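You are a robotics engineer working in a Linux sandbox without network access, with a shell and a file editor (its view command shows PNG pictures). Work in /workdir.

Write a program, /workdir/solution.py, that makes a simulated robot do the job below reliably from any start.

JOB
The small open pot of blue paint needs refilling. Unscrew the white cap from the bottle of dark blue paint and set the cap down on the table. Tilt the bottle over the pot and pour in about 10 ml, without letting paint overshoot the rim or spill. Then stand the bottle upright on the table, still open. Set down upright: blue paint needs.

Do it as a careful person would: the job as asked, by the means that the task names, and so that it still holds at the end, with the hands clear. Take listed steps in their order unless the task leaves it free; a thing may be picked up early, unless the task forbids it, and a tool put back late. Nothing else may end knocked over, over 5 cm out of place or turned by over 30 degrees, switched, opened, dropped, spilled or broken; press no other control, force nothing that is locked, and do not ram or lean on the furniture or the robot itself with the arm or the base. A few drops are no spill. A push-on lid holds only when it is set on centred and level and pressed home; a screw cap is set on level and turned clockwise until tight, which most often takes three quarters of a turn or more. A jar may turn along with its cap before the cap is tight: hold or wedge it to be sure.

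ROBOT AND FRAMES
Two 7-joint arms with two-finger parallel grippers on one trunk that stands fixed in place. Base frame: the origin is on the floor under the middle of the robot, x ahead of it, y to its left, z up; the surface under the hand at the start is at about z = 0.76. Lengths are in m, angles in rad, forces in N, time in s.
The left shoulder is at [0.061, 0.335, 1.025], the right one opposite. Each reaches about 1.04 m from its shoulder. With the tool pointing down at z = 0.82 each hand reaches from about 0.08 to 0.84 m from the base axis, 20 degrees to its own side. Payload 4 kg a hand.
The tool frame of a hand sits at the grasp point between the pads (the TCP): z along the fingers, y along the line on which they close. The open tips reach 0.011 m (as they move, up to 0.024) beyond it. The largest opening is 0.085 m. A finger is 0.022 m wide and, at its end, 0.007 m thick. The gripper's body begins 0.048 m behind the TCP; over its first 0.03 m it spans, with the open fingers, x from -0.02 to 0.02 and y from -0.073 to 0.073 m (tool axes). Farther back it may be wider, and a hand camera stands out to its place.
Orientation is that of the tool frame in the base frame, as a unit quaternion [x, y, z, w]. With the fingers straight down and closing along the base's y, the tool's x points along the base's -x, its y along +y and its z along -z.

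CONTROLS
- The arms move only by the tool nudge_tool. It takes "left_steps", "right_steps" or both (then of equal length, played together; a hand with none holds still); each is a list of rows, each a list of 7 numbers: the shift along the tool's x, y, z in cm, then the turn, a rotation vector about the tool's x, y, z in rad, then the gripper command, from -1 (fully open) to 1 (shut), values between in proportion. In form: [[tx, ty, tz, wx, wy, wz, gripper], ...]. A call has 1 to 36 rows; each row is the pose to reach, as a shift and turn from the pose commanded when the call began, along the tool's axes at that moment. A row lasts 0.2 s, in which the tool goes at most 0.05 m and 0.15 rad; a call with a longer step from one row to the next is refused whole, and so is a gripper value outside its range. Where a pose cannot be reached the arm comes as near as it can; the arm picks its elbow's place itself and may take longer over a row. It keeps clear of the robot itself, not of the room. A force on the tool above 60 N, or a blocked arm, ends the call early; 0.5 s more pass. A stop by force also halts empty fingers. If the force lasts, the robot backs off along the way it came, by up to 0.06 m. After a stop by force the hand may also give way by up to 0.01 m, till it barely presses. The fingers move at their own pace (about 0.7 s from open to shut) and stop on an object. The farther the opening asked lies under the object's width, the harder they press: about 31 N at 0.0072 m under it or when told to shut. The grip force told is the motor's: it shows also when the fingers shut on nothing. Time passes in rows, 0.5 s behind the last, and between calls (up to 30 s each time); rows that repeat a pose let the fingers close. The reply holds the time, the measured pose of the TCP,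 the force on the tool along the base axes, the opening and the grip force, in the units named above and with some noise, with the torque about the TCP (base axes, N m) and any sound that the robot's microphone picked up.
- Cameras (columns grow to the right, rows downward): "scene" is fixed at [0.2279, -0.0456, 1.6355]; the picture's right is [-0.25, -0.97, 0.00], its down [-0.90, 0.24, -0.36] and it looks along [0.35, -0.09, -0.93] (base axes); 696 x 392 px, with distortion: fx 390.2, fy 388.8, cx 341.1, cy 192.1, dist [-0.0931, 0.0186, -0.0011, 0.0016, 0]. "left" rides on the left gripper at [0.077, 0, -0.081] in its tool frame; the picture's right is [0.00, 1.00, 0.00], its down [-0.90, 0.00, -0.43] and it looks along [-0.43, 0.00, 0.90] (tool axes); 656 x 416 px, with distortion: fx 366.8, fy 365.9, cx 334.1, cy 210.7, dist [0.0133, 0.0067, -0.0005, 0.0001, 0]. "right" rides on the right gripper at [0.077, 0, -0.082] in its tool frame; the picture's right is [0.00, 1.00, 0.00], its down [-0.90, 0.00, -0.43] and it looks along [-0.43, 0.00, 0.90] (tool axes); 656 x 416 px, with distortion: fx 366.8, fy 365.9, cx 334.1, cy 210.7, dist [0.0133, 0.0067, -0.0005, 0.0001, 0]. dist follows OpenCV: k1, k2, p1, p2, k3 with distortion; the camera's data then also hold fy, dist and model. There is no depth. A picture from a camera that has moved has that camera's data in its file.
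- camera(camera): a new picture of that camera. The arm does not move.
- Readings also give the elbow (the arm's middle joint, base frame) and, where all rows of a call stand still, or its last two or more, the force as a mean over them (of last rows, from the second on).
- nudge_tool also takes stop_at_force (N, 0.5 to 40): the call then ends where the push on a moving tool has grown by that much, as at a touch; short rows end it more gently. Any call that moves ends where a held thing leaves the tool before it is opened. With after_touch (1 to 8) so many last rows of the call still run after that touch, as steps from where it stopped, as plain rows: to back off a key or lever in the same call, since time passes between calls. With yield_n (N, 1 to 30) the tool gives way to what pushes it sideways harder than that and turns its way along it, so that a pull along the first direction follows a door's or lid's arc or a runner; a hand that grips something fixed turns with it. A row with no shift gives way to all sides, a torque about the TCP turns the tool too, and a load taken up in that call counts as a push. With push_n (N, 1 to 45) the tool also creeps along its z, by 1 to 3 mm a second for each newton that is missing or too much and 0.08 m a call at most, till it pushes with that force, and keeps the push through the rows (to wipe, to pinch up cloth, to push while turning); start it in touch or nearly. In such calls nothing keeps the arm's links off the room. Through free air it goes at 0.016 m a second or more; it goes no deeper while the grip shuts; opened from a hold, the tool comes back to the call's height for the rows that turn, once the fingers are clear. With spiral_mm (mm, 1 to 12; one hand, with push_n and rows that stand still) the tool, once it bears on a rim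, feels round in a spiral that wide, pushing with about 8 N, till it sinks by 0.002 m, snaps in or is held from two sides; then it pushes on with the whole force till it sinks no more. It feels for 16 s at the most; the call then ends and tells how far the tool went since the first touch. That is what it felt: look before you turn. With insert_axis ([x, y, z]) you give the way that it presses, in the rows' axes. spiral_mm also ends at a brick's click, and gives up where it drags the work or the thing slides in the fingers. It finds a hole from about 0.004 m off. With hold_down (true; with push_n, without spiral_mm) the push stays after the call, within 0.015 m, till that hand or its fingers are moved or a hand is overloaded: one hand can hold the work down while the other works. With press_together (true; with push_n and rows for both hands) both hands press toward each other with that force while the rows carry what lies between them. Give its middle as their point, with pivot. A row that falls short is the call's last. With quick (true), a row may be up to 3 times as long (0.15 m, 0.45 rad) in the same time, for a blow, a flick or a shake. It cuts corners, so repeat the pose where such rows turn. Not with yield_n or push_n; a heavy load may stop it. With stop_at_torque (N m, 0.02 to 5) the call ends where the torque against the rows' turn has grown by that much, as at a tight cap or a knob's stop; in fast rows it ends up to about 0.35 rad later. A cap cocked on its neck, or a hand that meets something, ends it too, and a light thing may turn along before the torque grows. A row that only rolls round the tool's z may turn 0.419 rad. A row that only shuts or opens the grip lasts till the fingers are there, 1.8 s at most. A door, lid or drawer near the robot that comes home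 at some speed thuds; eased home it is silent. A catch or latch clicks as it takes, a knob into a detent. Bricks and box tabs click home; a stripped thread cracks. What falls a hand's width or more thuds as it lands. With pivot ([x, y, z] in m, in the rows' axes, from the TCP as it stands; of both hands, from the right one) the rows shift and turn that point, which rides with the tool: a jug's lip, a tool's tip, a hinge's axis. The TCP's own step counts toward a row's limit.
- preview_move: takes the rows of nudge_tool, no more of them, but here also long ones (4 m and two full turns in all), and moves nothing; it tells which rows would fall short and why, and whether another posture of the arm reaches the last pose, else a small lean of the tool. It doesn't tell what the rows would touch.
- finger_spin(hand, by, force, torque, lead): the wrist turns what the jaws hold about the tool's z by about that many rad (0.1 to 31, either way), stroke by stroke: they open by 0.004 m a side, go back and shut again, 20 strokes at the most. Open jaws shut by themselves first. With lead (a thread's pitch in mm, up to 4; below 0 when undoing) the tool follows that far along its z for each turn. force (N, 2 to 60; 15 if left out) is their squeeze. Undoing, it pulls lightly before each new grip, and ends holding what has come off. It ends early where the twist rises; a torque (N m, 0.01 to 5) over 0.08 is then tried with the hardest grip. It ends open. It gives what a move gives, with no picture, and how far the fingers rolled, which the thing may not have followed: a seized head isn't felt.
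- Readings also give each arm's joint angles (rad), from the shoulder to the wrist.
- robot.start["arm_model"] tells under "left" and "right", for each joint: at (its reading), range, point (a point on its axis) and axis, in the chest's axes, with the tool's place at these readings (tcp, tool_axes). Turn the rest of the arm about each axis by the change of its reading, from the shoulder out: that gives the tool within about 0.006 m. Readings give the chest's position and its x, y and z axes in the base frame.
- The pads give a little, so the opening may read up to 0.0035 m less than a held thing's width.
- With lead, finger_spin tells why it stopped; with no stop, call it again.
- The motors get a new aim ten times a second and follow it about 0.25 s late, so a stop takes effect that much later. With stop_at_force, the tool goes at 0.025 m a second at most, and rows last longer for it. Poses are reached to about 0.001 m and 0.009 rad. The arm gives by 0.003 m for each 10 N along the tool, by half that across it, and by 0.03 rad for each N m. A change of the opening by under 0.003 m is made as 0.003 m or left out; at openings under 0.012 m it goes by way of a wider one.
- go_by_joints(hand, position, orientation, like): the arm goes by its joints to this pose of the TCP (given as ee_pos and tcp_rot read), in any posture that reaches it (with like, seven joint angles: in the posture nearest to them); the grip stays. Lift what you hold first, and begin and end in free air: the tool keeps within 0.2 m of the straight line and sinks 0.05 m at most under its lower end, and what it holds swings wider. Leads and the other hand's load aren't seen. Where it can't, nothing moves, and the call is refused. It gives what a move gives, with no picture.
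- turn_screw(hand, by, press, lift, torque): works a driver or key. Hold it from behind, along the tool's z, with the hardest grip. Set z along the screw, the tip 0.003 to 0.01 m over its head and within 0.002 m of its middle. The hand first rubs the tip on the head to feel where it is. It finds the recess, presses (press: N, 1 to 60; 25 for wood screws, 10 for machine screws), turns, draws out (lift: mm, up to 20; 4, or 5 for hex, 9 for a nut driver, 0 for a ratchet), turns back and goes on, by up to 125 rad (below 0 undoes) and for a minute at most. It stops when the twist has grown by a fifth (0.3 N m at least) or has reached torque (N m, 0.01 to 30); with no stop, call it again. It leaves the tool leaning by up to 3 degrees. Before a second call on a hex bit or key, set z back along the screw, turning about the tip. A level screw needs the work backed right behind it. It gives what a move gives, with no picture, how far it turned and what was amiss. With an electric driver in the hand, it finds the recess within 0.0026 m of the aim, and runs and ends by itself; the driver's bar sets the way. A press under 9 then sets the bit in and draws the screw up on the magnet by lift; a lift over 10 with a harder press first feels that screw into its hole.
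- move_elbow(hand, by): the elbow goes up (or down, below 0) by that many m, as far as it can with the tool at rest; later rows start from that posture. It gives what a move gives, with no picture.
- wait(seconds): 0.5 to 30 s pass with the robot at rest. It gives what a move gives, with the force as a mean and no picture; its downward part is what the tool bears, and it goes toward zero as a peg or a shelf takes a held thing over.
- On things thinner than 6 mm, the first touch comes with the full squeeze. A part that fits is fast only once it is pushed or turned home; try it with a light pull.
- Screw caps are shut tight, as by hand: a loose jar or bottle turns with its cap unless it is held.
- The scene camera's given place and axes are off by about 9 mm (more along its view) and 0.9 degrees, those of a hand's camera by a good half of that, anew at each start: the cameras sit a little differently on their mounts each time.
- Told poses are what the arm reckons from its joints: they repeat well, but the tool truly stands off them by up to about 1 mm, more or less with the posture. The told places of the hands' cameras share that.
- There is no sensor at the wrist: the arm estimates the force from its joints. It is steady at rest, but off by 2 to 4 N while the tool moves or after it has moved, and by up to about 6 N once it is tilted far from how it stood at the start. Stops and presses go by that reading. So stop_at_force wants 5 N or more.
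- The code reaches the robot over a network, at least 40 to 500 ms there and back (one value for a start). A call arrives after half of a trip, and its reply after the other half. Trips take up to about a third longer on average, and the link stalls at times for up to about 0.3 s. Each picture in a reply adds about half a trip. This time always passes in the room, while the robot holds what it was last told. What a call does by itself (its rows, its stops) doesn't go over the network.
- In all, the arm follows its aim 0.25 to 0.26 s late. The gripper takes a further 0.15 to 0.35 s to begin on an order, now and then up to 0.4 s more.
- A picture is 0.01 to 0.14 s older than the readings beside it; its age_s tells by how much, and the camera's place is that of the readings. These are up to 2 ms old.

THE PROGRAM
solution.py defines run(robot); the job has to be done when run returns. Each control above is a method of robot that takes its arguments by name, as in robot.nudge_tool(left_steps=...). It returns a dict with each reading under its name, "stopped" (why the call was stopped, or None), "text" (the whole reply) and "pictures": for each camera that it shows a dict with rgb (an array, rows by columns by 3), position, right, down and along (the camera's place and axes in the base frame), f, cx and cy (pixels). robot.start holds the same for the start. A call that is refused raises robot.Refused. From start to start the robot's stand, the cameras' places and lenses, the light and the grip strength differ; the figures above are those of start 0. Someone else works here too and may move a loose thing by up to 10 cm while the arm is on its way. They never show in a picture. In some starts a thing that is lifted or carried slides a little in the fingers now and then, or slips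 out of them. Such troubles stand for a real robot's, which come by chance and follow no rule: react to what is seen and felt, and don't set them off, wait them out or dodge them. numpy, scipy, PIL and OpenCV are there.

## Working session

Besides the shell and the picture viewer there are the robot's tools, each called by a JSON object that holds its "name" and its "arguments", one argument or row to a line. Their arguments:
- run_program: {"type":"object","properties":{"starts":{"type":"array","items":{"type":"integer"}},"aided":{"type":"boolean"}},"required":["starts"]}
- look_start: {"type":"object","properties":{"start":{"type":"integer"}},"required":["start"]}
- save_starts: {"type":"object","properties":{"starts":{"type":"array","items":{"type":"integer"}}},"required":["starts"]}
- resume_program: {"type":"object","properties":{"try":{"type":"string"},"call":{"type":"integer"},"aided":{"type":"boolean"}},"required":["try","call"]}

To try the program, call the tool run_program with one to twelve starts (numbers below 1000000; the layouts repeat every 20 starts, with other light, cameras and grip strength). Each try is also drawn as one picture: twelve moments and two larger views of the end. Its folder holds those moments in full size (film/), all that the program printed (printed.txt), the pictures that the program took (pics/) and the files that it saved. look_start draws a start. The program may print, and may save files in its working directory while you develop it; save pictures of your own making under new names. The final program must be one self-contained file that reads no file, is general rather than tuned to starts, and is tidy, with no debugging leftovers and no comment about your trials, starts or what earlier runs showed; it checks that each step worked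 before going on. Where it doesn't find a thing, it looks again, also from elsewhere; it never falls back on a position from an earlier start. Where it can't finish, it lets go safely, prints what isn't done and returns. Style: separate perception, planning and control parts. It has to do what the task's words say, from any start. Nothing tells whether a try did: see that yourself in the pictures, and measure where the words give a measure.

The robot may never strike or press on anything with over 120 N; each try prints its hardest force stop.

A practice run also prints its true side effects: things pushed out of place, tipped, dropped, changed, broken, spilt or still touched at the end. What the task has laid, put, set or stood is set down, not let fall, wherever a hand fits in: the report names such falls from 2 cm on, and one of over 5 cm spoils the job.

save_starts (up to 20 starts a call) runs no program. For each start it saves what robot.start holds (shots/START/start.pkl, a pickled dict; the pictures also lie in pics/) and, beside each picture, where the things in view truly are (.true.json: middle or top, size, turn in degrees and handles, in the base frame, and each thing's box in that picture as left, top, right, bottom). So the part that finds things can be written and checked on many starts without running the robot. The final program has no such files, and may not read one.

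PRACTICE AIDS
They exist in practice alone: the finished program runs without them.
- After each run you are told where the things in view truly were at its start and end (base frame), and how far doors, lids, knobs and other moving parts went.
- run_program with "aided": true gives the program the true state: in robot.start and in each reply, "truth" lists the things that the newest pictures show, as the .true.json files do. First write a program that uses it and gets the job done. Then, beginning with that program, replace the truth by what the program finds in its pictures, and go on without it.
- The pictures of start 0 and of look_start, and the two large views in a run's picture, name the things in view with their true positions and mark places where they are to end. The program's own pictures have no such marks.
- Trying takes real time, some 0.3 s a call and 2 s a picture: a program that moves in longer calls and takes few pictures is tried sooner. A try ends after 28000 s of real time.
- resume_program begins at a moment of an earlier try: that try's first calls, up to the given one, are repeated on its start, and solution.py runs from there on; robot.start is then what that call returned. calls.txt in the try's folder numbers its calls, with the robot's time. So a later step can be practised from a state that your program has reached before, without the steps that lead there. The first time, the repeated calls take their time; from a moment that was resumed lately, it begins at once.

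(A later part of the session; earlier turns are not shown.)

```bash
cd /workdir/dev; wc -l p*.py; cat p0_head.py; cat p2_plan.py
```

```text
  131 p0_head.py
  418 p1_see.py
  238 p2_plan.py
  540 p3_ctl.py
 1327 total
"""Refill the small pot of blue paint from the bottle of dark blue paint.

The left hand takes the bottle from the side and keeps it throughout. The right hand unscrews
the cap, sets it down, and then holds its camera on the pot, so that the pour can be dosed by
the rise of the paint. Lengths are in m, angles in rad and volumes in ml.
"""
import itertools
from collections import namedtuple

import cv2
import numpy as np
from scipy.optimize import least_squares
from scipy.spatial.transform import Rotation
from scipy.stats import theilslopes

UP = np.array([0.0, 0.0, 1.0])
TABLE_Z = 0.76

# The robot.
SHOULDER = {"left": np.array([0.061, 0.335, 1.025]), "right": np.array([0.061, -0.335, 1.025])}
CAMERA_PLACE = np.array([0.077, 0.0, -0.081])   # in the tool frame
CAMERA_SQUINT = np.radians(25.5)                # between the camera's axis and the fingers
FULL_OPENING = 0.085
WRIST_BEHIND = 0.31                             # from the TCP to the wrist's bend

# The things, with heights counted from their own foot.
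BOTTLE_RADIUS, BOTTLE_HEIGHT, NECK_RADIUS = 0.0174, 0.100, 0.0082
CAP_RADIUS, CAP_HEIGHT, CAP_SEAT = 0.0115, 0.015, 0.088
POT_RADIUS, POT_BORE, POT_HEIGHT = 0.024, 0.0226, 0.028

DOSE = 10.0
DOSE_LEEWAY = 1.0       # a further pour can't add less than about twice this


# ------------------------------------------------------------------------------ geometry

class Pose(namedtuple("Pose", "at axes")):
    """A frame: its origin, and its axes as the columns of a matrix."""

    def place(self, points):
        return self.at + np.asarray(points) @ self.axes.T

    def local(self, points):
        return (np.asarray(points) - self.at) @ self.axes

    def carry(self, other):
        return Pose(self.place(other.at), self.axes @ other.axes)

    def inverse(self):
        return Pose(-self.at @ self.axes, self.axes.T)

    def shifted(self, by):
        return Pose(self.at + by, self.axes)

    def gap_to(self, other):
        """The distance and the angle between the two frames."""
        return norm(other.at - self.at), norm(turn_between(self.axes, other.axes))

    def differs_from(self, other, distance, angle):
        return bool(np.any(np.greater(self.gap_to(other), (distance, angle))))

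    def toward(self, other, part):
        return Pose(self.at + part * (other.at - self.at),
                    turn(part * turn_between(self.axes, other.axes)) @ self.axes)


def norm(vectors):
    return np.linalg.norm(vectors, axis=-1)


def turn(rotation_vector):
    return Rotation.from_rotvec(rotation_vector).as_matrix()


def turn_between(first, second):
    return Rotation.from_matrix(second @ first.T).as_rotvec()


def heading(azimuth):
    return np.stack([np.cos(azimuth), np.sin(azimuth), np.zeros_like(azimuth)], axis=-1)


RING = heading(np.linspace(0, 2 * np.pi, 24, endpoint=False))


def bearing(vector):
    return float(np.arctan2(vector[1], vector[0]))


def on_table(xy):
    return np.array([xy[0], xy[1], TABLE_Z])


def standing(xy, azimuth=0.0):
    """The pose of a round thing on its foot. Its x axis is the way that a holding hand points."""
    return Pose(on_table(xy), turn(azimuth * UP))


def lying(xy, azimuth, radius, length):
    """The pose of a round thing on its side, with its middle at xy and its top toward the azimuth."""
    return Pose(on_table(xy) + radius * UP - length / 2 * heading(azimuth),
                turn(azimuth * UP) @ turn([0, np.pi / 2, 0]))


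def raised(pose, height):
    """The pose, lifted if it is less than that height over the table."""
    return pose.shifted(max(0.0, TABLE_Z + height - pose.at[2]) * UP)


def tilt_of(pose):
    return float(np.arccos(np.clip(pose.axes[2, 2], -1, 1)))


def is_upright(pose):
    return tilt_of(pose) < np.radians(25)


def box_grid(spans, counts):
    """Evenly spaced points, so many along each axis, that fill a box of these half widths."""
    return np.array(list(itertools.product(*(np.linspace(-1, 1, count) for count in counts)))) * spans


def paint_radius(level):
    """The radius of the paint's surface in the slightly tapered pot."""
    return POT_BORE - 0.095 * (POT_HEIGHT - level)


def paint_between(low, high):
    return 1e6 * np.pi * paint_radius((low + high) / 2) ** 2 * (high - low)


# ------------------------------------------------------------------------------ planning

HOLD_HEIGHT = 0.045             # of the holding hand's TCP over the bottle's foot
HOLD_PITCH = np.radians(10)     # lifts the wrist off the table
CAP_HOLD = 0.0265               # of the TCP over the cap's foot; the cap stands out below the tips
CAP_OPENING, LYING_OPENING = 0.047, 0.055      # of fingers round the cap and the lying bottle
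CARRY_GAP = 0.03                # under the carried bottle and the hand that holds it
LIP_GAP = 0.02                  # between the pot's rim and the bottle's lip
DRY_TILT, STEEPEST_TILT = np.radians(50), np.radians(125)

BOTTLE_HULL = np.concatenate([radius * RING + height * UP for height, radius in (
    (0, BOTTLE_RADIUS), (0.04, BOTTLE_RADIUS), *SHOULDER_PROFILE, (BOTTLE_HEIGHT, NECK_RADIUS))])
HAND_HULL = np.concatenate([
    np.array([[0.011, 0.026, 0.022], [0.014, 0.036, -0.005], [0.018, 0.06, -0.06]]) * [x, y, 1]
    for x in (1, -1) for y in (1, -1)] + [0.04 * RING - 0.09 * UP, 0.047 * RING - 0.2 * UP])


def hand_axes(azimuth, pitch):
    """Fingers along the azimuth and pitched down, closing level, with the camera on top."""
    z = np.cos(pitch) * heading(azimuth) - np.sin(pitch) * UP
    x = np.sin(pitch) * heading(azimuth) + np.cos(pitch) * UP
    return np.column_stack([x, np.cross(z, x), z])


PLANNED_GRIP = Pose(HOLD_HEIGHT * UP, hand_axes(0.0, HOLD_PITCH)).inverse()


def has_slid(grip):
    """Whether the bottle sits too far off its planned place in the fingers to be poured from."""
    return grip.differs_from(PLANNED_GRIP, 0.012, np.radians(8))


def from_above(xy, height, azimuth=np.pi):
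    return Pose(on_table(xy) + height * UP, hand_axes(azimuth, np.pi / 2))


def lookouts(side):
    """Poses from which a hand's camera covers the table in front of the robot."""
    sign = 1 if side == "left" else -1
    return [from_above((x, sign * y), height)
            for x, y, height in ((0.46, 0.16, 0.33), (0.60, 0.20, 0.28), (0.36, 0.26, 0.28))]


def approach(bottle):
    """The left hand's poses on its way round the bottle, the grasp last."""
    stages = (((0.13, 0.15), (0.12, 0.03), (0.05, 0.01), (0, 0)) if is_upright(bottle)
              else ((0.11, 0), (0.07, 0), (0.04, 0), (0.009, 0)))
    return [bottle.carry(PLANNED_GRIP.inverse().shifted([-back, 0, up])) for back, up in stages]


def distance_to_segment(points, first, last):
    along = last - first
    part = np.clip((points - first) @ along / max(along @ along, 1e-9), 0, 1)
    return norm(points - first - part[..., None] * along)


def distance_to_holder(points, bottle):
    """How far the points are from the standing bottle and the hand that holds it."""
    return distance_to_segment(points, bottle.at[:2], bottle.place([-0.3, 0, 0])[:2])


def rank_stands(table, xy, pot):
    """The bottle standing at xy, turned for each way that the left hand may come, the freest first."""
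    clutter = table.cells[table.clutter()][:, :2]

    def cost(azimuth):
        way = heading(azimuth)[:2]
        hand = xy - 0.04 * way, xy - 0.26 * way
        crowding = np.clip(0.09 - distance_to_segment(clutter, *hand), 0, None).sum()
        near_pot = max(0.0, 0.105 - distance_to_segment(pot, *hand))
        stretch = norm(xy - WRIST_BEHIND * way - SHOULDER["left"][:2])
        awkward = max(0.0, 0.36 - stretch, stretch - 0.66)
        return crowding + 300 * near_pot + 40 * awkward + 1.5 * abs(azimuth + np.pi / 2)

    return [standing(xy, azimuth) for azimuth in sorted(np.radians(np.arange(-130, -25, 10)), key=cost)]


def away_from_pot(xy, pot):
    """That place, or the nearest one that leaves room between the bottle and the pot."""
    return pot + max(0.06, norm(xy - pot)) * heading(bearing(xy - pot))[:2]


def in_right_reach(xy):
    """That place, or the nearest one at which the right hand gets over the bottle's cap."""
    shoulder = SHOULDER["right"][:2]
    return shoulder + min(0.67, norm(xy - shoulder)) * heading(bearing(xy - shoulder))[:2]


def fingers_clear_pot(tool, opening, pot):
    tips = tool.place([[0, side * (opening / 2 + 0.005), 0.015] for side in (1, -1)])
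    return all(tip[2] > TABLE_Z + POT_HEIGHT or norm(tip[:2] - pot) > POT_RADIUS + 0.012 for tip in tips)


def rank_cap_places(table, bottle, pot):
    """Bare places for the cap, out of the way of the bottle, its hand and the pot."""
    cells = table.cells[..., :2]
    pouring_side = pot - 0.11 * heading(pour_azimuth(pot))[:2]
    margins = [table.room() - 0.035, table.depth() - 0.075, norm(cells - pot) - 0.085,
               distance_to_holder(cells, bottle) - 0.13,
               distance_to_segment(cells, bottle.at[:2], pouring_side) - 0.09,
               distance_to_segment(cells, pot, pouring_side) - 0.07,
               0.68 - norm(cells - SHOULDER["right"][:2]), cells[..., 0] - 0.3]
    cost = norm(cells - bottle.at[:2]) + 20 * sum(np.clip(-margin, 0, None) for margin in margins)
    places = []
    for _ in range(4):
        places.append(cells[np.unravel_index(np.argmin(cost), cost.shape)])
        cost[norm(cells - places[-1]) < 0.04] = np.inf
    return places


def rank_cap_grasps(cap, bottle, pot):
    """Ways to take the loose cap from above that keep clear of the bottle, its hand and the pot."""
    xy = cap.place(CAP_HEIGHT / 2 * UP)[:2]
    azimuths = (np.pi + np.radians([0, 30, -30, 60, -60, 90, -90]) if is_upright(cap)
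                else bearing(cap.axes[:, 2]) + np.array([0, np.pi]))
    grasps = [from_above(xy, CAP_HOLD, azimuth) for azimuth in azimuths]
    broad = np.array([[0, 0.06, 0], [0, -0.06, 0], [0, 0, 0], [0.08, 0, 0]])
    return [grasp for grasp in grasps if fingers_clear_pot(grasp, CAP_OPENING, pot)
            and distance_to_holder(grasp.place(broad)[:, :2], bottle).min() > 0.065]


def rank_gauge_poses(pot, bottle):
    """The right hand's poses for looking over the pot's near rim at the paint's far edge."""
    dip, above_axis = np.radians(50), np.radians(9)
    poses = []
    for azimuth in np.radians([90, 70, 110, 50, 130]):
        eye = on_table(pot) + 0.018 * UP - 0.185 * hand_axes(azimuth, dip)[:, 2]
        axes = hand_axes(azimuth, dip + above_axis - CAMERA_SQUINT)
        poses.append(Pose(eye - axes @ CAMERA_PLACE, axes))
    return sorted(poses, key=lambda pose: max(0.0, 0.11 - distance_to_holder(pose.at[:2], bottle)))


def clear_tool_pose(bottle, grip, pot):
    """The tool's pose for that pose of the bottle, raised clear of the table and the pot."""
    tool = bottle.carry(grip.inverse())
    points = np.concatenate([bottle.place(BOTTLE_HULL), tool.place(HAND_HULL)])
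    floor = np.interp(norm(points[:, :2] - pot) - POT_RADIUS, [0.008, 0.03], [POT_HEIGHT + 0.009, CARRY_GAP])
    return tool.shifted(max(0.0, np.max(TABLE_Z + floor - points[:, 2])) * UP)


def carry_path(first, last, grip, pot):
    """Tool poses that take the bottle from one pose to another."""
    return [clear_tool_pose(first.toward(last, part), grip, pot) for part in np.linspace(0, 1, 13)]


def resting_tool_pose(bottle, grip):
    """The tool's pose with the bottle on the table, leaning a little if the hand would touch."""
    for lean in np.radians(np.arange(0, 14, 2)):
        leaning = bottle.carry(Pose(BOTTLE_RADIUS * np.sin(lean) * UP, turn([0, lean, 0])))
        tool = leaning.carry(grip.inverse())
        if tool.place(HAND_HULL)[:, 2].min() > TABLE_Z + 0.006:
            break
    return tool


def pour_azimuth(pot):
    """Pouring across the left arm's reach keeps its wrist well inside its range."""
    return bearing(pot - SHOULDER["left"][:2]) - np.pi / 2


class Pouring(namedtuple("Pouring", "pot azimuth lean")):
    """A way to pour: toward the azimuth, with the hand leaning that far from straight above."""

    def bottle_pose(self, tilt):
        axes = turn(tilt * np.cross(UP, heading(self.azimuth))) @ turn((self.azimuth + self.lean) * UP)
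        lip = NECK_RADIUS * heading(-self.lean) + BOTTLE_HEIGHT * UP
        return Pose(on_table(self.pot) + (POT_HEIGHT + LIP_GAP) * UP - axes @ lip, axes)

    def path(self, first, last, grip):
        """Tool poses that tilt the bottle about its lip, the first tilt left out."""
        count = max(1, int(np.ceil(abs(last - first) / np.radians(7))))
        return [clear_tool_pose(self.bottle_pose(tilt), grip, self.pot)
                for tilt in np.linspace(first, last, count + 1)[1:]]


def rank_pourings(pot):
    return [Pouring(pot, pour_azimuth(pot) + np.radians(swing), np.radians(lean))
            for swing, lean in ((0, 18), (15, 10), (0, 32), (-15, 18), (25, 0), (15, 32), (0, 45))]


class Doser:
    """Decides from the amounts seen in the pot when to tilt further and when to stop."""
    SLOW_FLOW = 0.65        # ml/s; a slower stream tends to break off
    NO_FLOW = 0.2
    LAG = 0.3               # s, till the bottle begins to tilt back
    STILL_TO_COME = 1.25    # the last drops, and the rise at the wall as the paint comes to rest

    def __init__(self, amount, period):
        """Begins with that amount in the pot, and with that time between pictures."""
        self.first, self.period = amount, period
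        self.times, self.amounts = [], []
        self.amount, self.flow = amount, 0.0
        self.running, self.looks = False, 0

    def note(self, clock, amount):
        """Takes a reading; the clock is that of the last move, as pictures tell no time."""
        self.looks += 1
        self.times.append(clock + self.looks * self.period)
        self.amounts.append(amount)
        self.running |= abs(amount - self.first) > 0.55
        recent = max(2, np.sum(np.array(self.times) > self.times[-1] - 1.5))
        ages, amounts = np.array(self.times[-recent:]) - self.times[-1], np.array(self.amounts[-recent:])
        if len(ages) > 1:
            self.flow = max(0.0, theilslopes(amounts, ages)[0])
        self.amount = np.median((amounts - self.flow * ages)[-5:])

    def enough(self):
        ending = self.amount + self.STILL_TO_COME + self.flow * (self.LAG + 1.5 * self.period)
        return self.running and ending > DOSE - (0.3 if self.flow < self.SLOW_FLOW else 0)

    def stalled(self):
        """Paint that has come to rest in the neck gushes if it is tilted on, but runs gently
        again after the bottle has been tilted back."""
        return self.running and self.flow < self.NO_FLOW and self.looks * self.period > 2.2

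    def further_tilt(self, tilt):
        """By how much to tilt on now. Near the level, each degree lets out the most paint."""
        if (self.running or self.first) and self.looks * self.period < 1.4:
            return 0.0
        if self.running and not self.NO_FLOW < self.flow < self.SLOW_FLOW:
            return 0.0
        self.looks = 0
        if self.running:
            return np.radians(np.interp(DOSE - self.STILL_TO_COME - self.amount, [1.2, 3.2], [0.7, 1.5]))
        return np.radians(2 if tilt > np.radians(77) else 4)


def steps_through(start, poses, stride, swing):
    """Poses one row apart along the straight ways from the start through the given poses."""
    steps = []
    for pose in poses:
        distance, angle = start.gap_to(pose)
        count = max(1, int(np.ceil(max(distance / stride, angle / swing))))
        steps += [start.toward(pose, (k + 1) / count) for k in range(count)]
        start = pose
    return steps
```

```bash
cd /workdir/dev; cat p3_ctl.py | head -520
```

```text
# ------------------------------------------------------------------------------- control

class Trouble(Exception):
    """A step that can't be brought off."""


class Slipped(Trouble):
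    """A thing is no longer in the fingers as it was gripped."""


class Hand:
    """One arm with its gripper and camera, moved by poses in the base frame."""
    MOST_ROWS = 36

    def __init__(self, robot, side, readings):
        self.robot, self.side, self.readings = robot, side, readings
        self.aim = self.pose
        self.opening = FULL_OPENING
        self.held_radius = None
        self.mount_errors = []

    @property
    def pose(self):
        return Pose(np.array(self.readings[self.side + "_ee_pos"], float),
                    Rotation.from_quat(self.readings[self.side + "_tcp_rot"]).as_matrix())

    @property
    def width(self):
        return self.readings[self.side + "_width"]

    @property
    def pinching(self):
        """Whether the fingers are shut on anything at all."""
        return self.opening == 0 and self.width > 0.004

    def calibrate(self, picture):
        """Places the camera by the open fingers in its picture."""
        if len(self.mount_errors) < 3 and self.width > FULL_OPENING - 0.001:
            error = measure_mount_error(picture, self.pose)
            if error is not None:
                self.mount_errors.append(error)

    def view(self, picture):
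        return View(picture, np.median(self.mount_errors, axis=0)) if self.mount_errors else View(picture)

    def look(self, calibrating=True):
        picture = self.robot.camera(camera=self.side)["pictures"][self.side]
        if calibrating:
            self.calibrate(picture)
        return self.view(picture)

    def rows(self, poses):
        command = 1 - 2 * self.opening / FULL_OPENING
        return {self.side + "_steps": [
            [*(100 * self.aim.local(pose.at)).tolist(),
             *(turn_between(self.aim.axes, pose.axes) @ self.aim.axes).tolist(), command]
            for pose in poses]}

    def can_reach(self, poses):
        try:
            reply = self.robot.preview_move(**self.rows(poses[-self.MOST_ROWS:]))
        except self.robot.Refused:
            return False
        return self.side + " hand would fall short" not in reply["text"]

    def first_in_reach(self, poses):
        for pose in poses:
            if self.can_reach([pose]):
                return pose
        raise Trouble(f"the {self.side} hand has no free way to its work")

    def wait(self, seconds):
        self.readings.update(self.robot.wait(seconds=seconds))
        self.check_hold()
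        return self.readings["clock"]

    def check_hold(self):
        if self.held_radius and not self.is_shut_on(self.held_radius):
            self.held_radius = None
            raise Slipped(f"the {self.side} hand keeps losing what it holds")

    def is_shut_on(self, radius):
        return -0.005 < self.width - 2 * radius < 0.004

    def move(self, *poses, stride=0.035, swing=0.14, **options):
        """Goes through the poses. Tells whether it came to the last one without a stop."""
        if self.pose.differs_from(self.aim, 0.0025, 0.025):
            self.aim = self.pose
        steps = steps_through(self.aim, poses, stride, swing)
        for first in range(0, len(steps), self.MOST_ROWS):
            part = steps[first:first + self.MOST_ROWS]
            reply = self.robot.nudge_tool(**self.rows(part), **options)
            self.readings.update(reply)
            self.aim = self.pose if reply["stopped"] else part[-1]
            if reply["stopped"] and self.held_radius:
                self.wait(0.5)
            self.check_hold()
            if reply["stopped"] or self.pose.differs_from(self.aim, 0.005, 0.05):
                return False
        return True

    def go(self, *poses, **options):
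        """Goes through the poses; after a stop it tries the rest of the way once, gently."""
        if self.move(*poses, **options):
            return
        nearest = np.argmin([np.dot(self.pose.gap_to(pose), (1, 0.1)) for pose in poses])
        if not self.move(*poses[nearest:], **options, stop_at_force=15):
            raise Trouble(f"the {self.side} hand can't get where it has to go")

    def travel(self, pose, height):
        """Goes to the pose by a way that keeps at least that height over the table."""
        self.go(raised(self.aim, height), raised(pose, height), pose)

    def set_opening(self, opening):
        self.opening, self.held_radius = opening, None
        self.move(self.aim)

    def grip(self, radius):
        """Shuts the fingers. Tells whether they hold a thing of that radius."""
        self.set_opening(0)
        self.held_radius = radius if self.is_shut_on(radius) else None
        return bool(self.held_radius)

    def feel_down(self, expected):
        """Sinks till it touches, at about that height of the TCP. An early touch must repeat."""
        for _ in range(4):
            before = self.aim.at[2]
            if self.move(self.aim.shifted(min(0, expected - 0.012 - before) * UP), stride=0.0015, stop_at_force=6):
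                break
            if self.aim.at[2] < expected + 0.003 or self.aim.at[2] > before - 0.0025:
                return
        raise Trouble(f"the {self.side} hand doesn't feel the table")

    def unscrew(self):
        """Turns the held cap counterclockwise. Tells whether it came off."""
        reply = self.robot.finger_spin(hand=self.side, by=-4 * np.pi, force=30, torque=1.5, lead=-3)
        self.readings.update(reply)
        self.aim = self.pose
        came_off = "come off" in reply["text"]
        if not came_off:
            self.opening, self.held_radius = self.width, None
        return came_off


class Refill:
    """The job, step by step."""

    def __init__(self, robot):
        self.robot = robot
        self.readings = dict(robot.start)
        self.left, self.right = (Hand(robot, side, self.readings) for side in ("left", "right"))
        self.table = TableMap()
        self.pot = self.home = None     # the places of the pot and of the standing bottle
        self.bottle = None              # its pose when it last was on the table
        self.grip = PLANNED_GRIP        # its pose in the left tool's frame
        self.pouring, self.tilt = None, 0.0
        self.capped, self.cap_down, self.poured, self.stands = True, False, 0.0, True

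    # Finding things.

    def look(self, hand):
        view = hand.look()
        self.table.add(view)
        return view

    def search(self, find, hands, what):
        """Looks from where the hands are, and then from lookout after lookout."""
        for poses in [[None] * len(hands), *zip(*(lookouts(hand.side) for hand in hands))]:
            for hand, pose in zip(hands, poses):
                if pose is not None:
                    hand.travel(pose, 0.2)
                found = find(self.look(hand))
                if found is not None:
                    return found
        raise Trouble(f"the {what} is nowhere to be seen")

    def locate_bottle(self):
        hands = [self.left] if self.right.held_radius else [self.left, self.right]
        self.bottle = self.search(lambda view: find_bottle(view, self.capped), hands, "bottle").pose
        self.stands = is_upright(self.bottle)

    def survey(self):
        hands, views = [self.left, self.right], []
        for hand in hands:
            picture = self.robot.start["pictures"][hand.side]
            hand.calibrate(picture)
            views.append(hand.view(picture))
            self.table.add(views[-1])
        self.pot = (best_of(map(find_pot, views)) or self.search(find_pot, hands, "pot")).xy
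        self.locate_bottle()
        self.home = self.bottle.at[:2]

    # Handling the bottle.

    def held_bottle(self):
        return self.left.pose.carry(self.grip)

    def check_grip(self):
        """Follows any slide of the open bottle in the fingers. Tells whether it was seen there."""
        for _ in range(0 if self.capped else 2):
            grip = measure_grip(self.left.look(), self.left.pose, PLANNED_GRIP)
            if grip is not None:
                if grip.differs_from(self.grip, 0.004, np.radians(2.5)):
                    self.grip = grip
                    self.tilt = tilt_of(self.held_bottle())
                return True
        return False

    def grip_is_sound(self):
        return self.check_grip() and not has_slid(self.grip)

    def choose_approach(self):
        options = rank_stands(self.table, self.bottle.at[:2], self.pot) if self.stands else [self.bottle]
        opening = FULL_OPENING if self.stands else LYING_OPENING
        for option in options:
            poses = approach(option)
            if fingers_clear_pot(poses[-1], opening, self.pot) and self.left.can_reach(poses):
                self.bottle, self.left.opening = option, opening
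                return
        raise Trouble("the bottle is out of reach")

    def close_in(self):
        """Brings the open left hand round the bottle, looking again at each stage.
        Tells whether the bottle stayed where it was expected."""
        for stage, leeway in enumerate((0.02, 0.015, 0.012, 0.007)):
            pose = approach(self.bottle)[stage]
            if stage == 0:
                self.left.travel(pose, 0.17 if self.stands else 0.125)
            elif not self.left.move(pose, stride=0.02):
                return False
            seen = fit_bottle(self.look(self.left), self.capped, self.bottle)
            if seen is None or norm(seen.pose.at - self.bottle.at) > leeway:
                return False
            self.bottle = seen.pose
        return True

    def take_bottle(self):
        """Ends with the bottle standing on the table in the left hand's grip."""
        left = self.left
        for _ in range(6):
            self.choose_approach()
            if self.close_in() and left.grip(BOTTLE_RADIUS):
                seen = left.pose.inverse().carry(self.bottle)
                self.grip = Pose(seen.at * [1, 0, 1], PLANNED_GRIP.axes)
                if self.stands:
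                    self.bottle = self.held_bottle()
                    self.home = self.bottle.at[:2]
                else:
                    self.lower_bottle()
                return
            self.release_bottle()
            self.locate_bottle()
        raise Trouble("the bottle couldn't be gripped")

    def lower_bottle(self):
        """Rights the held bottle and stands it at its place, without letting go."""
        left = self.left
        if self.pouring and self.tilt > DRY_TILT:
            self.tilt_to(DRY_TILT)
        self.pouring = None
        for stand in rank_stands(self.table, away_from_pot(self.home, self.pot), self.pot):
            path = carry_path(self.held_bottle(), stand, self.grip, self.pot)
            if left.can_reach(path + [resting_tool_pose(stand, self.grip)]):
                break
        else:
            raise Trouble("the bottle can't be brought to the table")
        left.go(*path, stride=0.015)
        self.stands = False
        seen = self.check_grip()
        for _ in range(3):
            grip = self.grip
            rest = resting_tool_pose(stand, grip)
            if seen:
                left.go(rest.shifted(0.012 * UP), stride=0.005)
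            left.feel_down(rest.at[2] if seen else rest.at[2] - 0.015)
            seen = self.check_grip()
            if not self.grip.differs_from(grip, np.inf, np.radians(5)):
                break
            left.go(left.aim.shifted(0.012 * UP), stride=0.005)
        else:
            raise Slipped("the bottle keeps swinging in the fingers")
        self.bottle, self.stands = stand, True

    def release_bottle(self):
        """Opens the left hand, and takes it straight back and then up."""
        left = self.left
        if left.pinching:
            left.set_opening(FULL_OPENING if left.aim.axes[2, 2] > -0.7 else LYING_OPENING)
        back = left.aim.shifted(-0.07 * left.aim.axes[:, 2])
        left.go(back, raised(back.shifted(-0.05 * back.axes[:, 2]), 0.19), stride=0.02)
        left.set_opening(FULL_OPENING)
        self.pouring = None

    def abandon_bottle(self):
        """Puts down whatever is left of the grip on the bottle."""
        left = self.left
        left.held_radius = None
        bottle = self.held_bottle()
        if left.pinching and not self.stands and (not is_upright(bottle) or norm(bottle.at[:2] - self.pot) < 0.06):
            self.grip = self.grip.carry(Pose(-0.02 * UP, np.eye(3)))    # it may hang lower
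            self.attempt(self.lower_bottle)
        if left.pinching and not self.stands:
            self.attempt(lambda: left.feel_down(TABLE_Z + 0.03))
        self.release_bottle()

    # The cap.

    def twist_cap_off(self):
        right = self.right
        if norm(in_right_reach(self.home) - self.home) > 0.01:
            self.home = in_right_reach(self.home)
            self.lower_bottle()
        bottle = self.held_bottle()
        xy, height = bottle.at[:2], bottle.at[2] - TABLE_Z + CAP_SEAT + CAP_HOLD
        right.opening = CAP_OPENING
        right.travel(from_above(xy, height + 0.04), height + 0.04)
        seen = fit_on_table(self.look(right), CAPPED_BOTTLE, bottle, 0.008)
        if seen.merit > 0.6:
            # Across the holding fingers the bottle's place is felt; along them both cameras count.
            xy = bottle.place([bottle.local(seen.pose.at)[0] / 2, 0, 0])[:2]
        if (right.move(from_above(xy, height + 0.035), from_above(xy, height), stride=0.01, stop_at_force=10)
                and right.grip(CAP_RADIUS) and right.unscrew()):
            right.go(right.aim.shifted(0.022 * UP), stride=0.005)
            self.capped = False

    def pick_up_cap(self):
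        right = self.right
        near = right.aim.at[:2]
        cap = self.search(lambda view: find_loose_cap(view, near, 0.25), [right], "cap").pose
        for height in (0.15, 0.07, None):
            grasp = right.first_in_reach(rank_cap_grasps(cap, self.bottle, self.pot))
            if height:
                right.travel(raised(grasp, height), min(0.15, right.aim.at[2] - TABLE_Z))
                seen = find_loose_cap(right.look(), grasp.at[:2], 0.03)
                if seen is None:
                    return
                cap = seen.pose
        if right.move(raised(grasp, 0.06), grasp, stride=0.01, stop_at_force=10):
            right.grip(CAP_RADIUS)

    def place_cap(self):
        right = self.right
        for _ in range(5):
            rest = right.first_in_reach([from_above(xy, CAP_HOLD)
                                         for xy in rank_cap_places(self.table, self.bottle, self.pot)])
            right.travel(raised(rest, 0.135), 0.135)
            if self.table.renew(right.look(), rest.at[:2]):
                break
        else:
            raise Trouble("no bare place is seen for the cap")
        right.go(rest.shifted(0.012 * UP), stride=0.02)
        right.feel_down(rest.at[2])
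        right.set_opening(CAP_OPENING)
        right.go(right.aim.shifted(0.06 * UP), stride=0.015)
        self.cap_down = find_loose_cap(right.look(), rest.at[:2], 0.05) is not None

    def remove_cap(self):
        """Unscrews the cap and sets it down, fetching it again from wherever it may fall."""
        right = self.right
        for _ in range(6):
            self.attempt(self.twist_cap_off if self.capped else self.pick_up_cap, Slipped)
            if right.held_radius:
                self.attempt(self.place_cap, Slipped)
            if not self.cap_down:
                right.set_opening(CAP_OPENING)
                right.go(raised(right.aim, 0.16), stride=0.01)
            self.capped = wears_cap(self.left.look(), self.held_bottle())
            if self.cap_down and not self.capped:
                return
        raise Trouble("the cap can't be brought to the table")

    # Pouring.

    def watch_pot(self):
        """Sets the right hand's camera on the pot, wherever that is now."""
        right = self.right
        right.opening = FULL_OPENING
        for _ in range(5):
            right.travel(right.first_in_reach(rank_gauge_poses(self.pot, self.bottle)), 0.14)
            right.look()
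            view = right.look()
            pot = find_pot(view) or self.search(find_pot, [right], "pot")
            stayed = norm(pot.xy - self.pot) < 0.015
            self.pot = pot.xy
            if stayed and pot_stays(view, pot.xy) and read_level(view, pot.xy):
                return
        raise Trouble("the paint's level in the pot can't be read")

    def bring_bottle_over_pot(self):
        for pouring in rank_pourings(self.pot):
            path = carry_path(self.held_bottle(), pouring.bottle_pose(DRY_TILT), self.grip, self.pot)
            if self.left.can_reach(path + pouring.path(DRY_TILT, STEEPEST_TILT, self.grip)):
                self.stands = False
                self.left.go(*path, stride=0.015)
                self.pouring, self.tilt = pouring, DRY_TILT
                return
        raise Trouble("the pot is out of reach")

    def tilt_to(self, tilt):
        self.left.go(*self.pouring.path(self.tilt, tilt, self.grip))
        self.tilt = tilt

    def level(self):
        """The paint's level, or None if the pot isn't clearly in its place."""
        view = self.right.look(calibrating=False)
        return read_level(view, self.pot) if pot_stays(view, self.pot) else None

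    def settled_level(self):
        """The mean level of some pictures, or None, and the time that one picture takes."""
        first, second = self.left.wait(0.5), self.left.wait(0.5)
        levels = [self.level() for _ in range(3)]
        period = max(0.05, (self.left.wait(0.5) - 2 * second + first) / 3)
        return (None if None in levels else np.mean(levels)), period

    def let_paint_run(self, amount_at, period):
        """Tilts the bottle bit by bit until enough will have run out, the paint stops running,
        or the pot or the bottle isn't seen in its place."""
        doser = Doser(self.poured, period)
        while (level := self.level()) is not None:
            doser.note(self.readings["clock"], amount_at(level))
            if doser.running:
                self.poured = doser.amount + doser.STILL_TO_COME
            if doser.enough() or doser.stalled():
                return
            further = doser.further_tilt(self.tilt)
            if further:
                if self.tilt >= STEEPEST_TILT or not (doser.running or self.grip_is_sound()):
                    return
                self.tilt_to(self.tilt + further)

    def dose(self):
        """Pours, tilts back and reads how much has come, until that is enough or something moves."""
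        before = self.poured
        empty, period = self.settled_level()
        if empty is None:
            return

        def amount_at(level):
            return before + paint_between(empty, level)

        for _ in range(4):
            self.let_paint_run(amount_at, period)
            steepest = self.tilt
            self.tilt_to(max(DRY_TILT, steepest - np.radians(25)))
            self.left.wait(3)
            level, _ = self.settled_level()
            if level is None:
                return
            self.poured = amount_at(level)
            if self.has_poured() or steepest >= STEEPEST_TILT or not self.grip_is_sound():
                return
            self.tilt_to(steepest)

    def has_poured(self):
        return self.poured > DOSE - DOSE_LEEWAY

    def pour(self):
        for _ in range(7):
            if self.has_poured():
                return
            if not self.grip_is_sound():
                self.release_bottle()
                self.take_bottle()
            self.watch_pot()
            self.bring_bottle_over_pot()
            self.dose()
            self.lower_bottle()
        if not self.has_poured():
            raise Trouble("too little paint came out")

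    def leave_bottle(self):
        self.release_bottle()
        self.locate_bottle()
        if not self.stands:
            raise Slipped("the bottle keeps falling over")

    # The whole job.

    def attempt(self, step, troubles=Trouble):
        """Runs the step. Gives what went wrong in it, if anything."""
        try:
            step()
        except troubles as trouble:
            return trouble
        return None

    def with_bottle(self, step):
        """Runs a step that needs the bottle in the hand, taking it up again if it slips."""
        for retries in range(3, -1, -1):
            try:
                if not self.left.held_radius:
                    self.take_bottle()
                return step()
            except Slipped:
                if not retries:
                    raise
                self.abandon_bottle()
                self.park_right()
                self.locate_bottle()

    def park_right(self):
        self.right.travel(lookouts("right")[-1], 0.2)

    def let_go(self):
        """Leaves both hands empty and clear, after putting down what they hold."""
        if self.left.held_radius and not self.stands:
            yield self.lower_bottle
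        if self.right.held_radius:
            yield self.place_cap
        yield lambda: self.right.set_opening(CAP_OPENING if self.right.pinching else self.right.opening)
        if self.left.pinching or self.left.aim.at[2] < TABLE_Z + 0.15:
            yield self.abandon_bottle
        yield lambda: self.right.go(raised(self.right.aim, 0.18))

    def work(self):
        self.survey()
        trouble = self.attempt(lambda: self.with_bottle(self.remove_cap))
        if trouble and (self.capped or self.right.held_radius):
            raise trouble
        self.with_bottle(self.pour)
```

```bash
cd /workdir/runs; sed -n 150,260p 025_start20/log.txt | cut -c1-330; cat 025_start20/printed.txt; cat ../dev/resume1.py; sed -n 520,545p ../dev/p3_ctl.py
```

```text
    measure_grip [-53.2  -0.1  16.8] z[ 91.   0. -42.]
!! dose 0.75
== lower_bottle
#84 preview every row is in reach
#85 nudge_ left n=25 t=550.2 [495.3  -4.  845.4] w=32.6 F [0.2, 0.9, -1.5] q 0.11 1.29 -0.97 2.40 -0.31 -1.64 0.85  
      TRUE blue paint bottle (0.489, 0.0, 0.838) 0
#86 cam left
    measure_grip [-53.8   0.8  16.8] z[ 91.   0. -41.]
#87 nudge_ left n=4 t=552.2 [495.1  -4.4 827.5] w=32.6 F [0.3, 3.5, -0.2] q 0.12 1.33 -0.93 2.39 -0.27 -1.65 0.84  
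      TRUE blue paint bottle (0.489, -0.001, 0.82) 0
#88 nudge_ left n=17 t=555.0 [495.1  -4.7 817.6] w=32.6 F [0.3, 2.9, 0.3] q 0.13 1.35 -0.91 2.38 -0.25 -1.66 0.84 stopped in row 11 (left hand): the force on the tool changed by as much as was asked; the commanded pose now l 
      TRUE blue paint bottle (0.489, -0.001, 0.81) 0
#89 wait left n=0 t=556.1 [495.1  -4.7 817.6] w=32.6 F [0.3, 2.8, 0.1] q 0.13 1.35 -0.91 2.38 -0.25 -1.66 0.84  
#90 cam left
    measure_grip [-53.4   0.   16.9] z[ 91.   0. -42.]
#91 cam left
    measure_grip [-53.6   0.   16.5] z[ 91.   0. -41.]
== release_bottle
#92 nudge_ left n=1 t=559.0 [495.1  -4.6 817.5] w=85.3 F [0.3, 2.8, -0.4] q 0.13 1.35 -0.91 2.38 -0.25 -1.66 0.84  
      TRUE blue paint bottle (0.489, 0.0, 0.81) 0
#93 nudge_ left n=10 t=560.1 [455.9  18.1 838.2] w=85.3 F [2.2, 1.6, -2.3] q 0.16 1.37 -0.96 2.53 -0.30 -1.85 0.81  
#94 nudge_ left n=8 t=561.0 [456.   18.5 838.3] w=85.3 F [0.6, 1.0, -1.6] q 0.08 1.55 -1.15 2.53 -0.26 -1.93 1.08  
   raised release_bottle Trouble("the left hand can't get where it has to go")
#95 nudge_ right n=1 t=561.8 [ 489.9 -242.8  811. ] w=85.3 F [0.0, -1.3, 0.1] q -0.90 1.18 -0.85 1.78 -0.21 0.76 2.07  
#96 nudge_ right n=4 t=563.1 [ 488.7 -242.7  940.2] w=85.3 F [0.0, -1.0, 0.1] q -0.96 0.93 -0.98 1.76 -0.29 0.95 1.92  
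Not done: 0.8 ml are poured, not 10; the left hand can't get where it has to go
!! dose 0.34
!! dose 0.75
Not done: 0.8 ml are poured, not 10; the left hand can't get where it has to go


def work(s):
    s.pot, s.home = np.array([0.49, -0.15]), np.array([0.49, 0.0])
    s.bottle = standing(s.home, -np.pi / 2); s.capped, s.cap_down, s.stands = False, True, False
    s.left.opening, s.left.held_radius = 0, BOTTLE_RADIUS
    s.left.mount_errors = [_ME]
    s.look(s.right); s.look(s.left)
    s.watch_pot(); s.bring_bottle_over_pot(); s.dose(); s.lower_bottle()
    s.with_bottle(s.pour); s.with_bottle(s.leave_bottle)
Refill.work = work
_ME = np.array([-0.7,1.1,-2.7]) / 1000
        self.with_bottle(self.pour)
        self.with_bottle(self.leave_bottle)

    def left_undone(self):
        return [text for text, done in (
            ("the cap isn't off", not self.capped),
            ("the cap isn't set down on the table", self.cap_down),
            (f"{self.poured:.1f} ml are poured, not {DOSE:.0f}", abs(self.poured - DOSE) < 2),
            ("the bottle doesn't stand upright", self.stands)) if not done]


def run(robot):
    job = Refill(robot)
    trouble = job.attempt(job.work, Exception)      # whatever went wrong, the hands must let go
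    for step in job.let_go():
        job.attempt(step, Exception)
    undone = job.left_undone()
    if trouble or undone:
        print("Not done:", "; ".join(undone + ([str(trouble)] if trouble else [])))
    else:
        print(f"Done: {job.poured:.1f} ml poured.")
```

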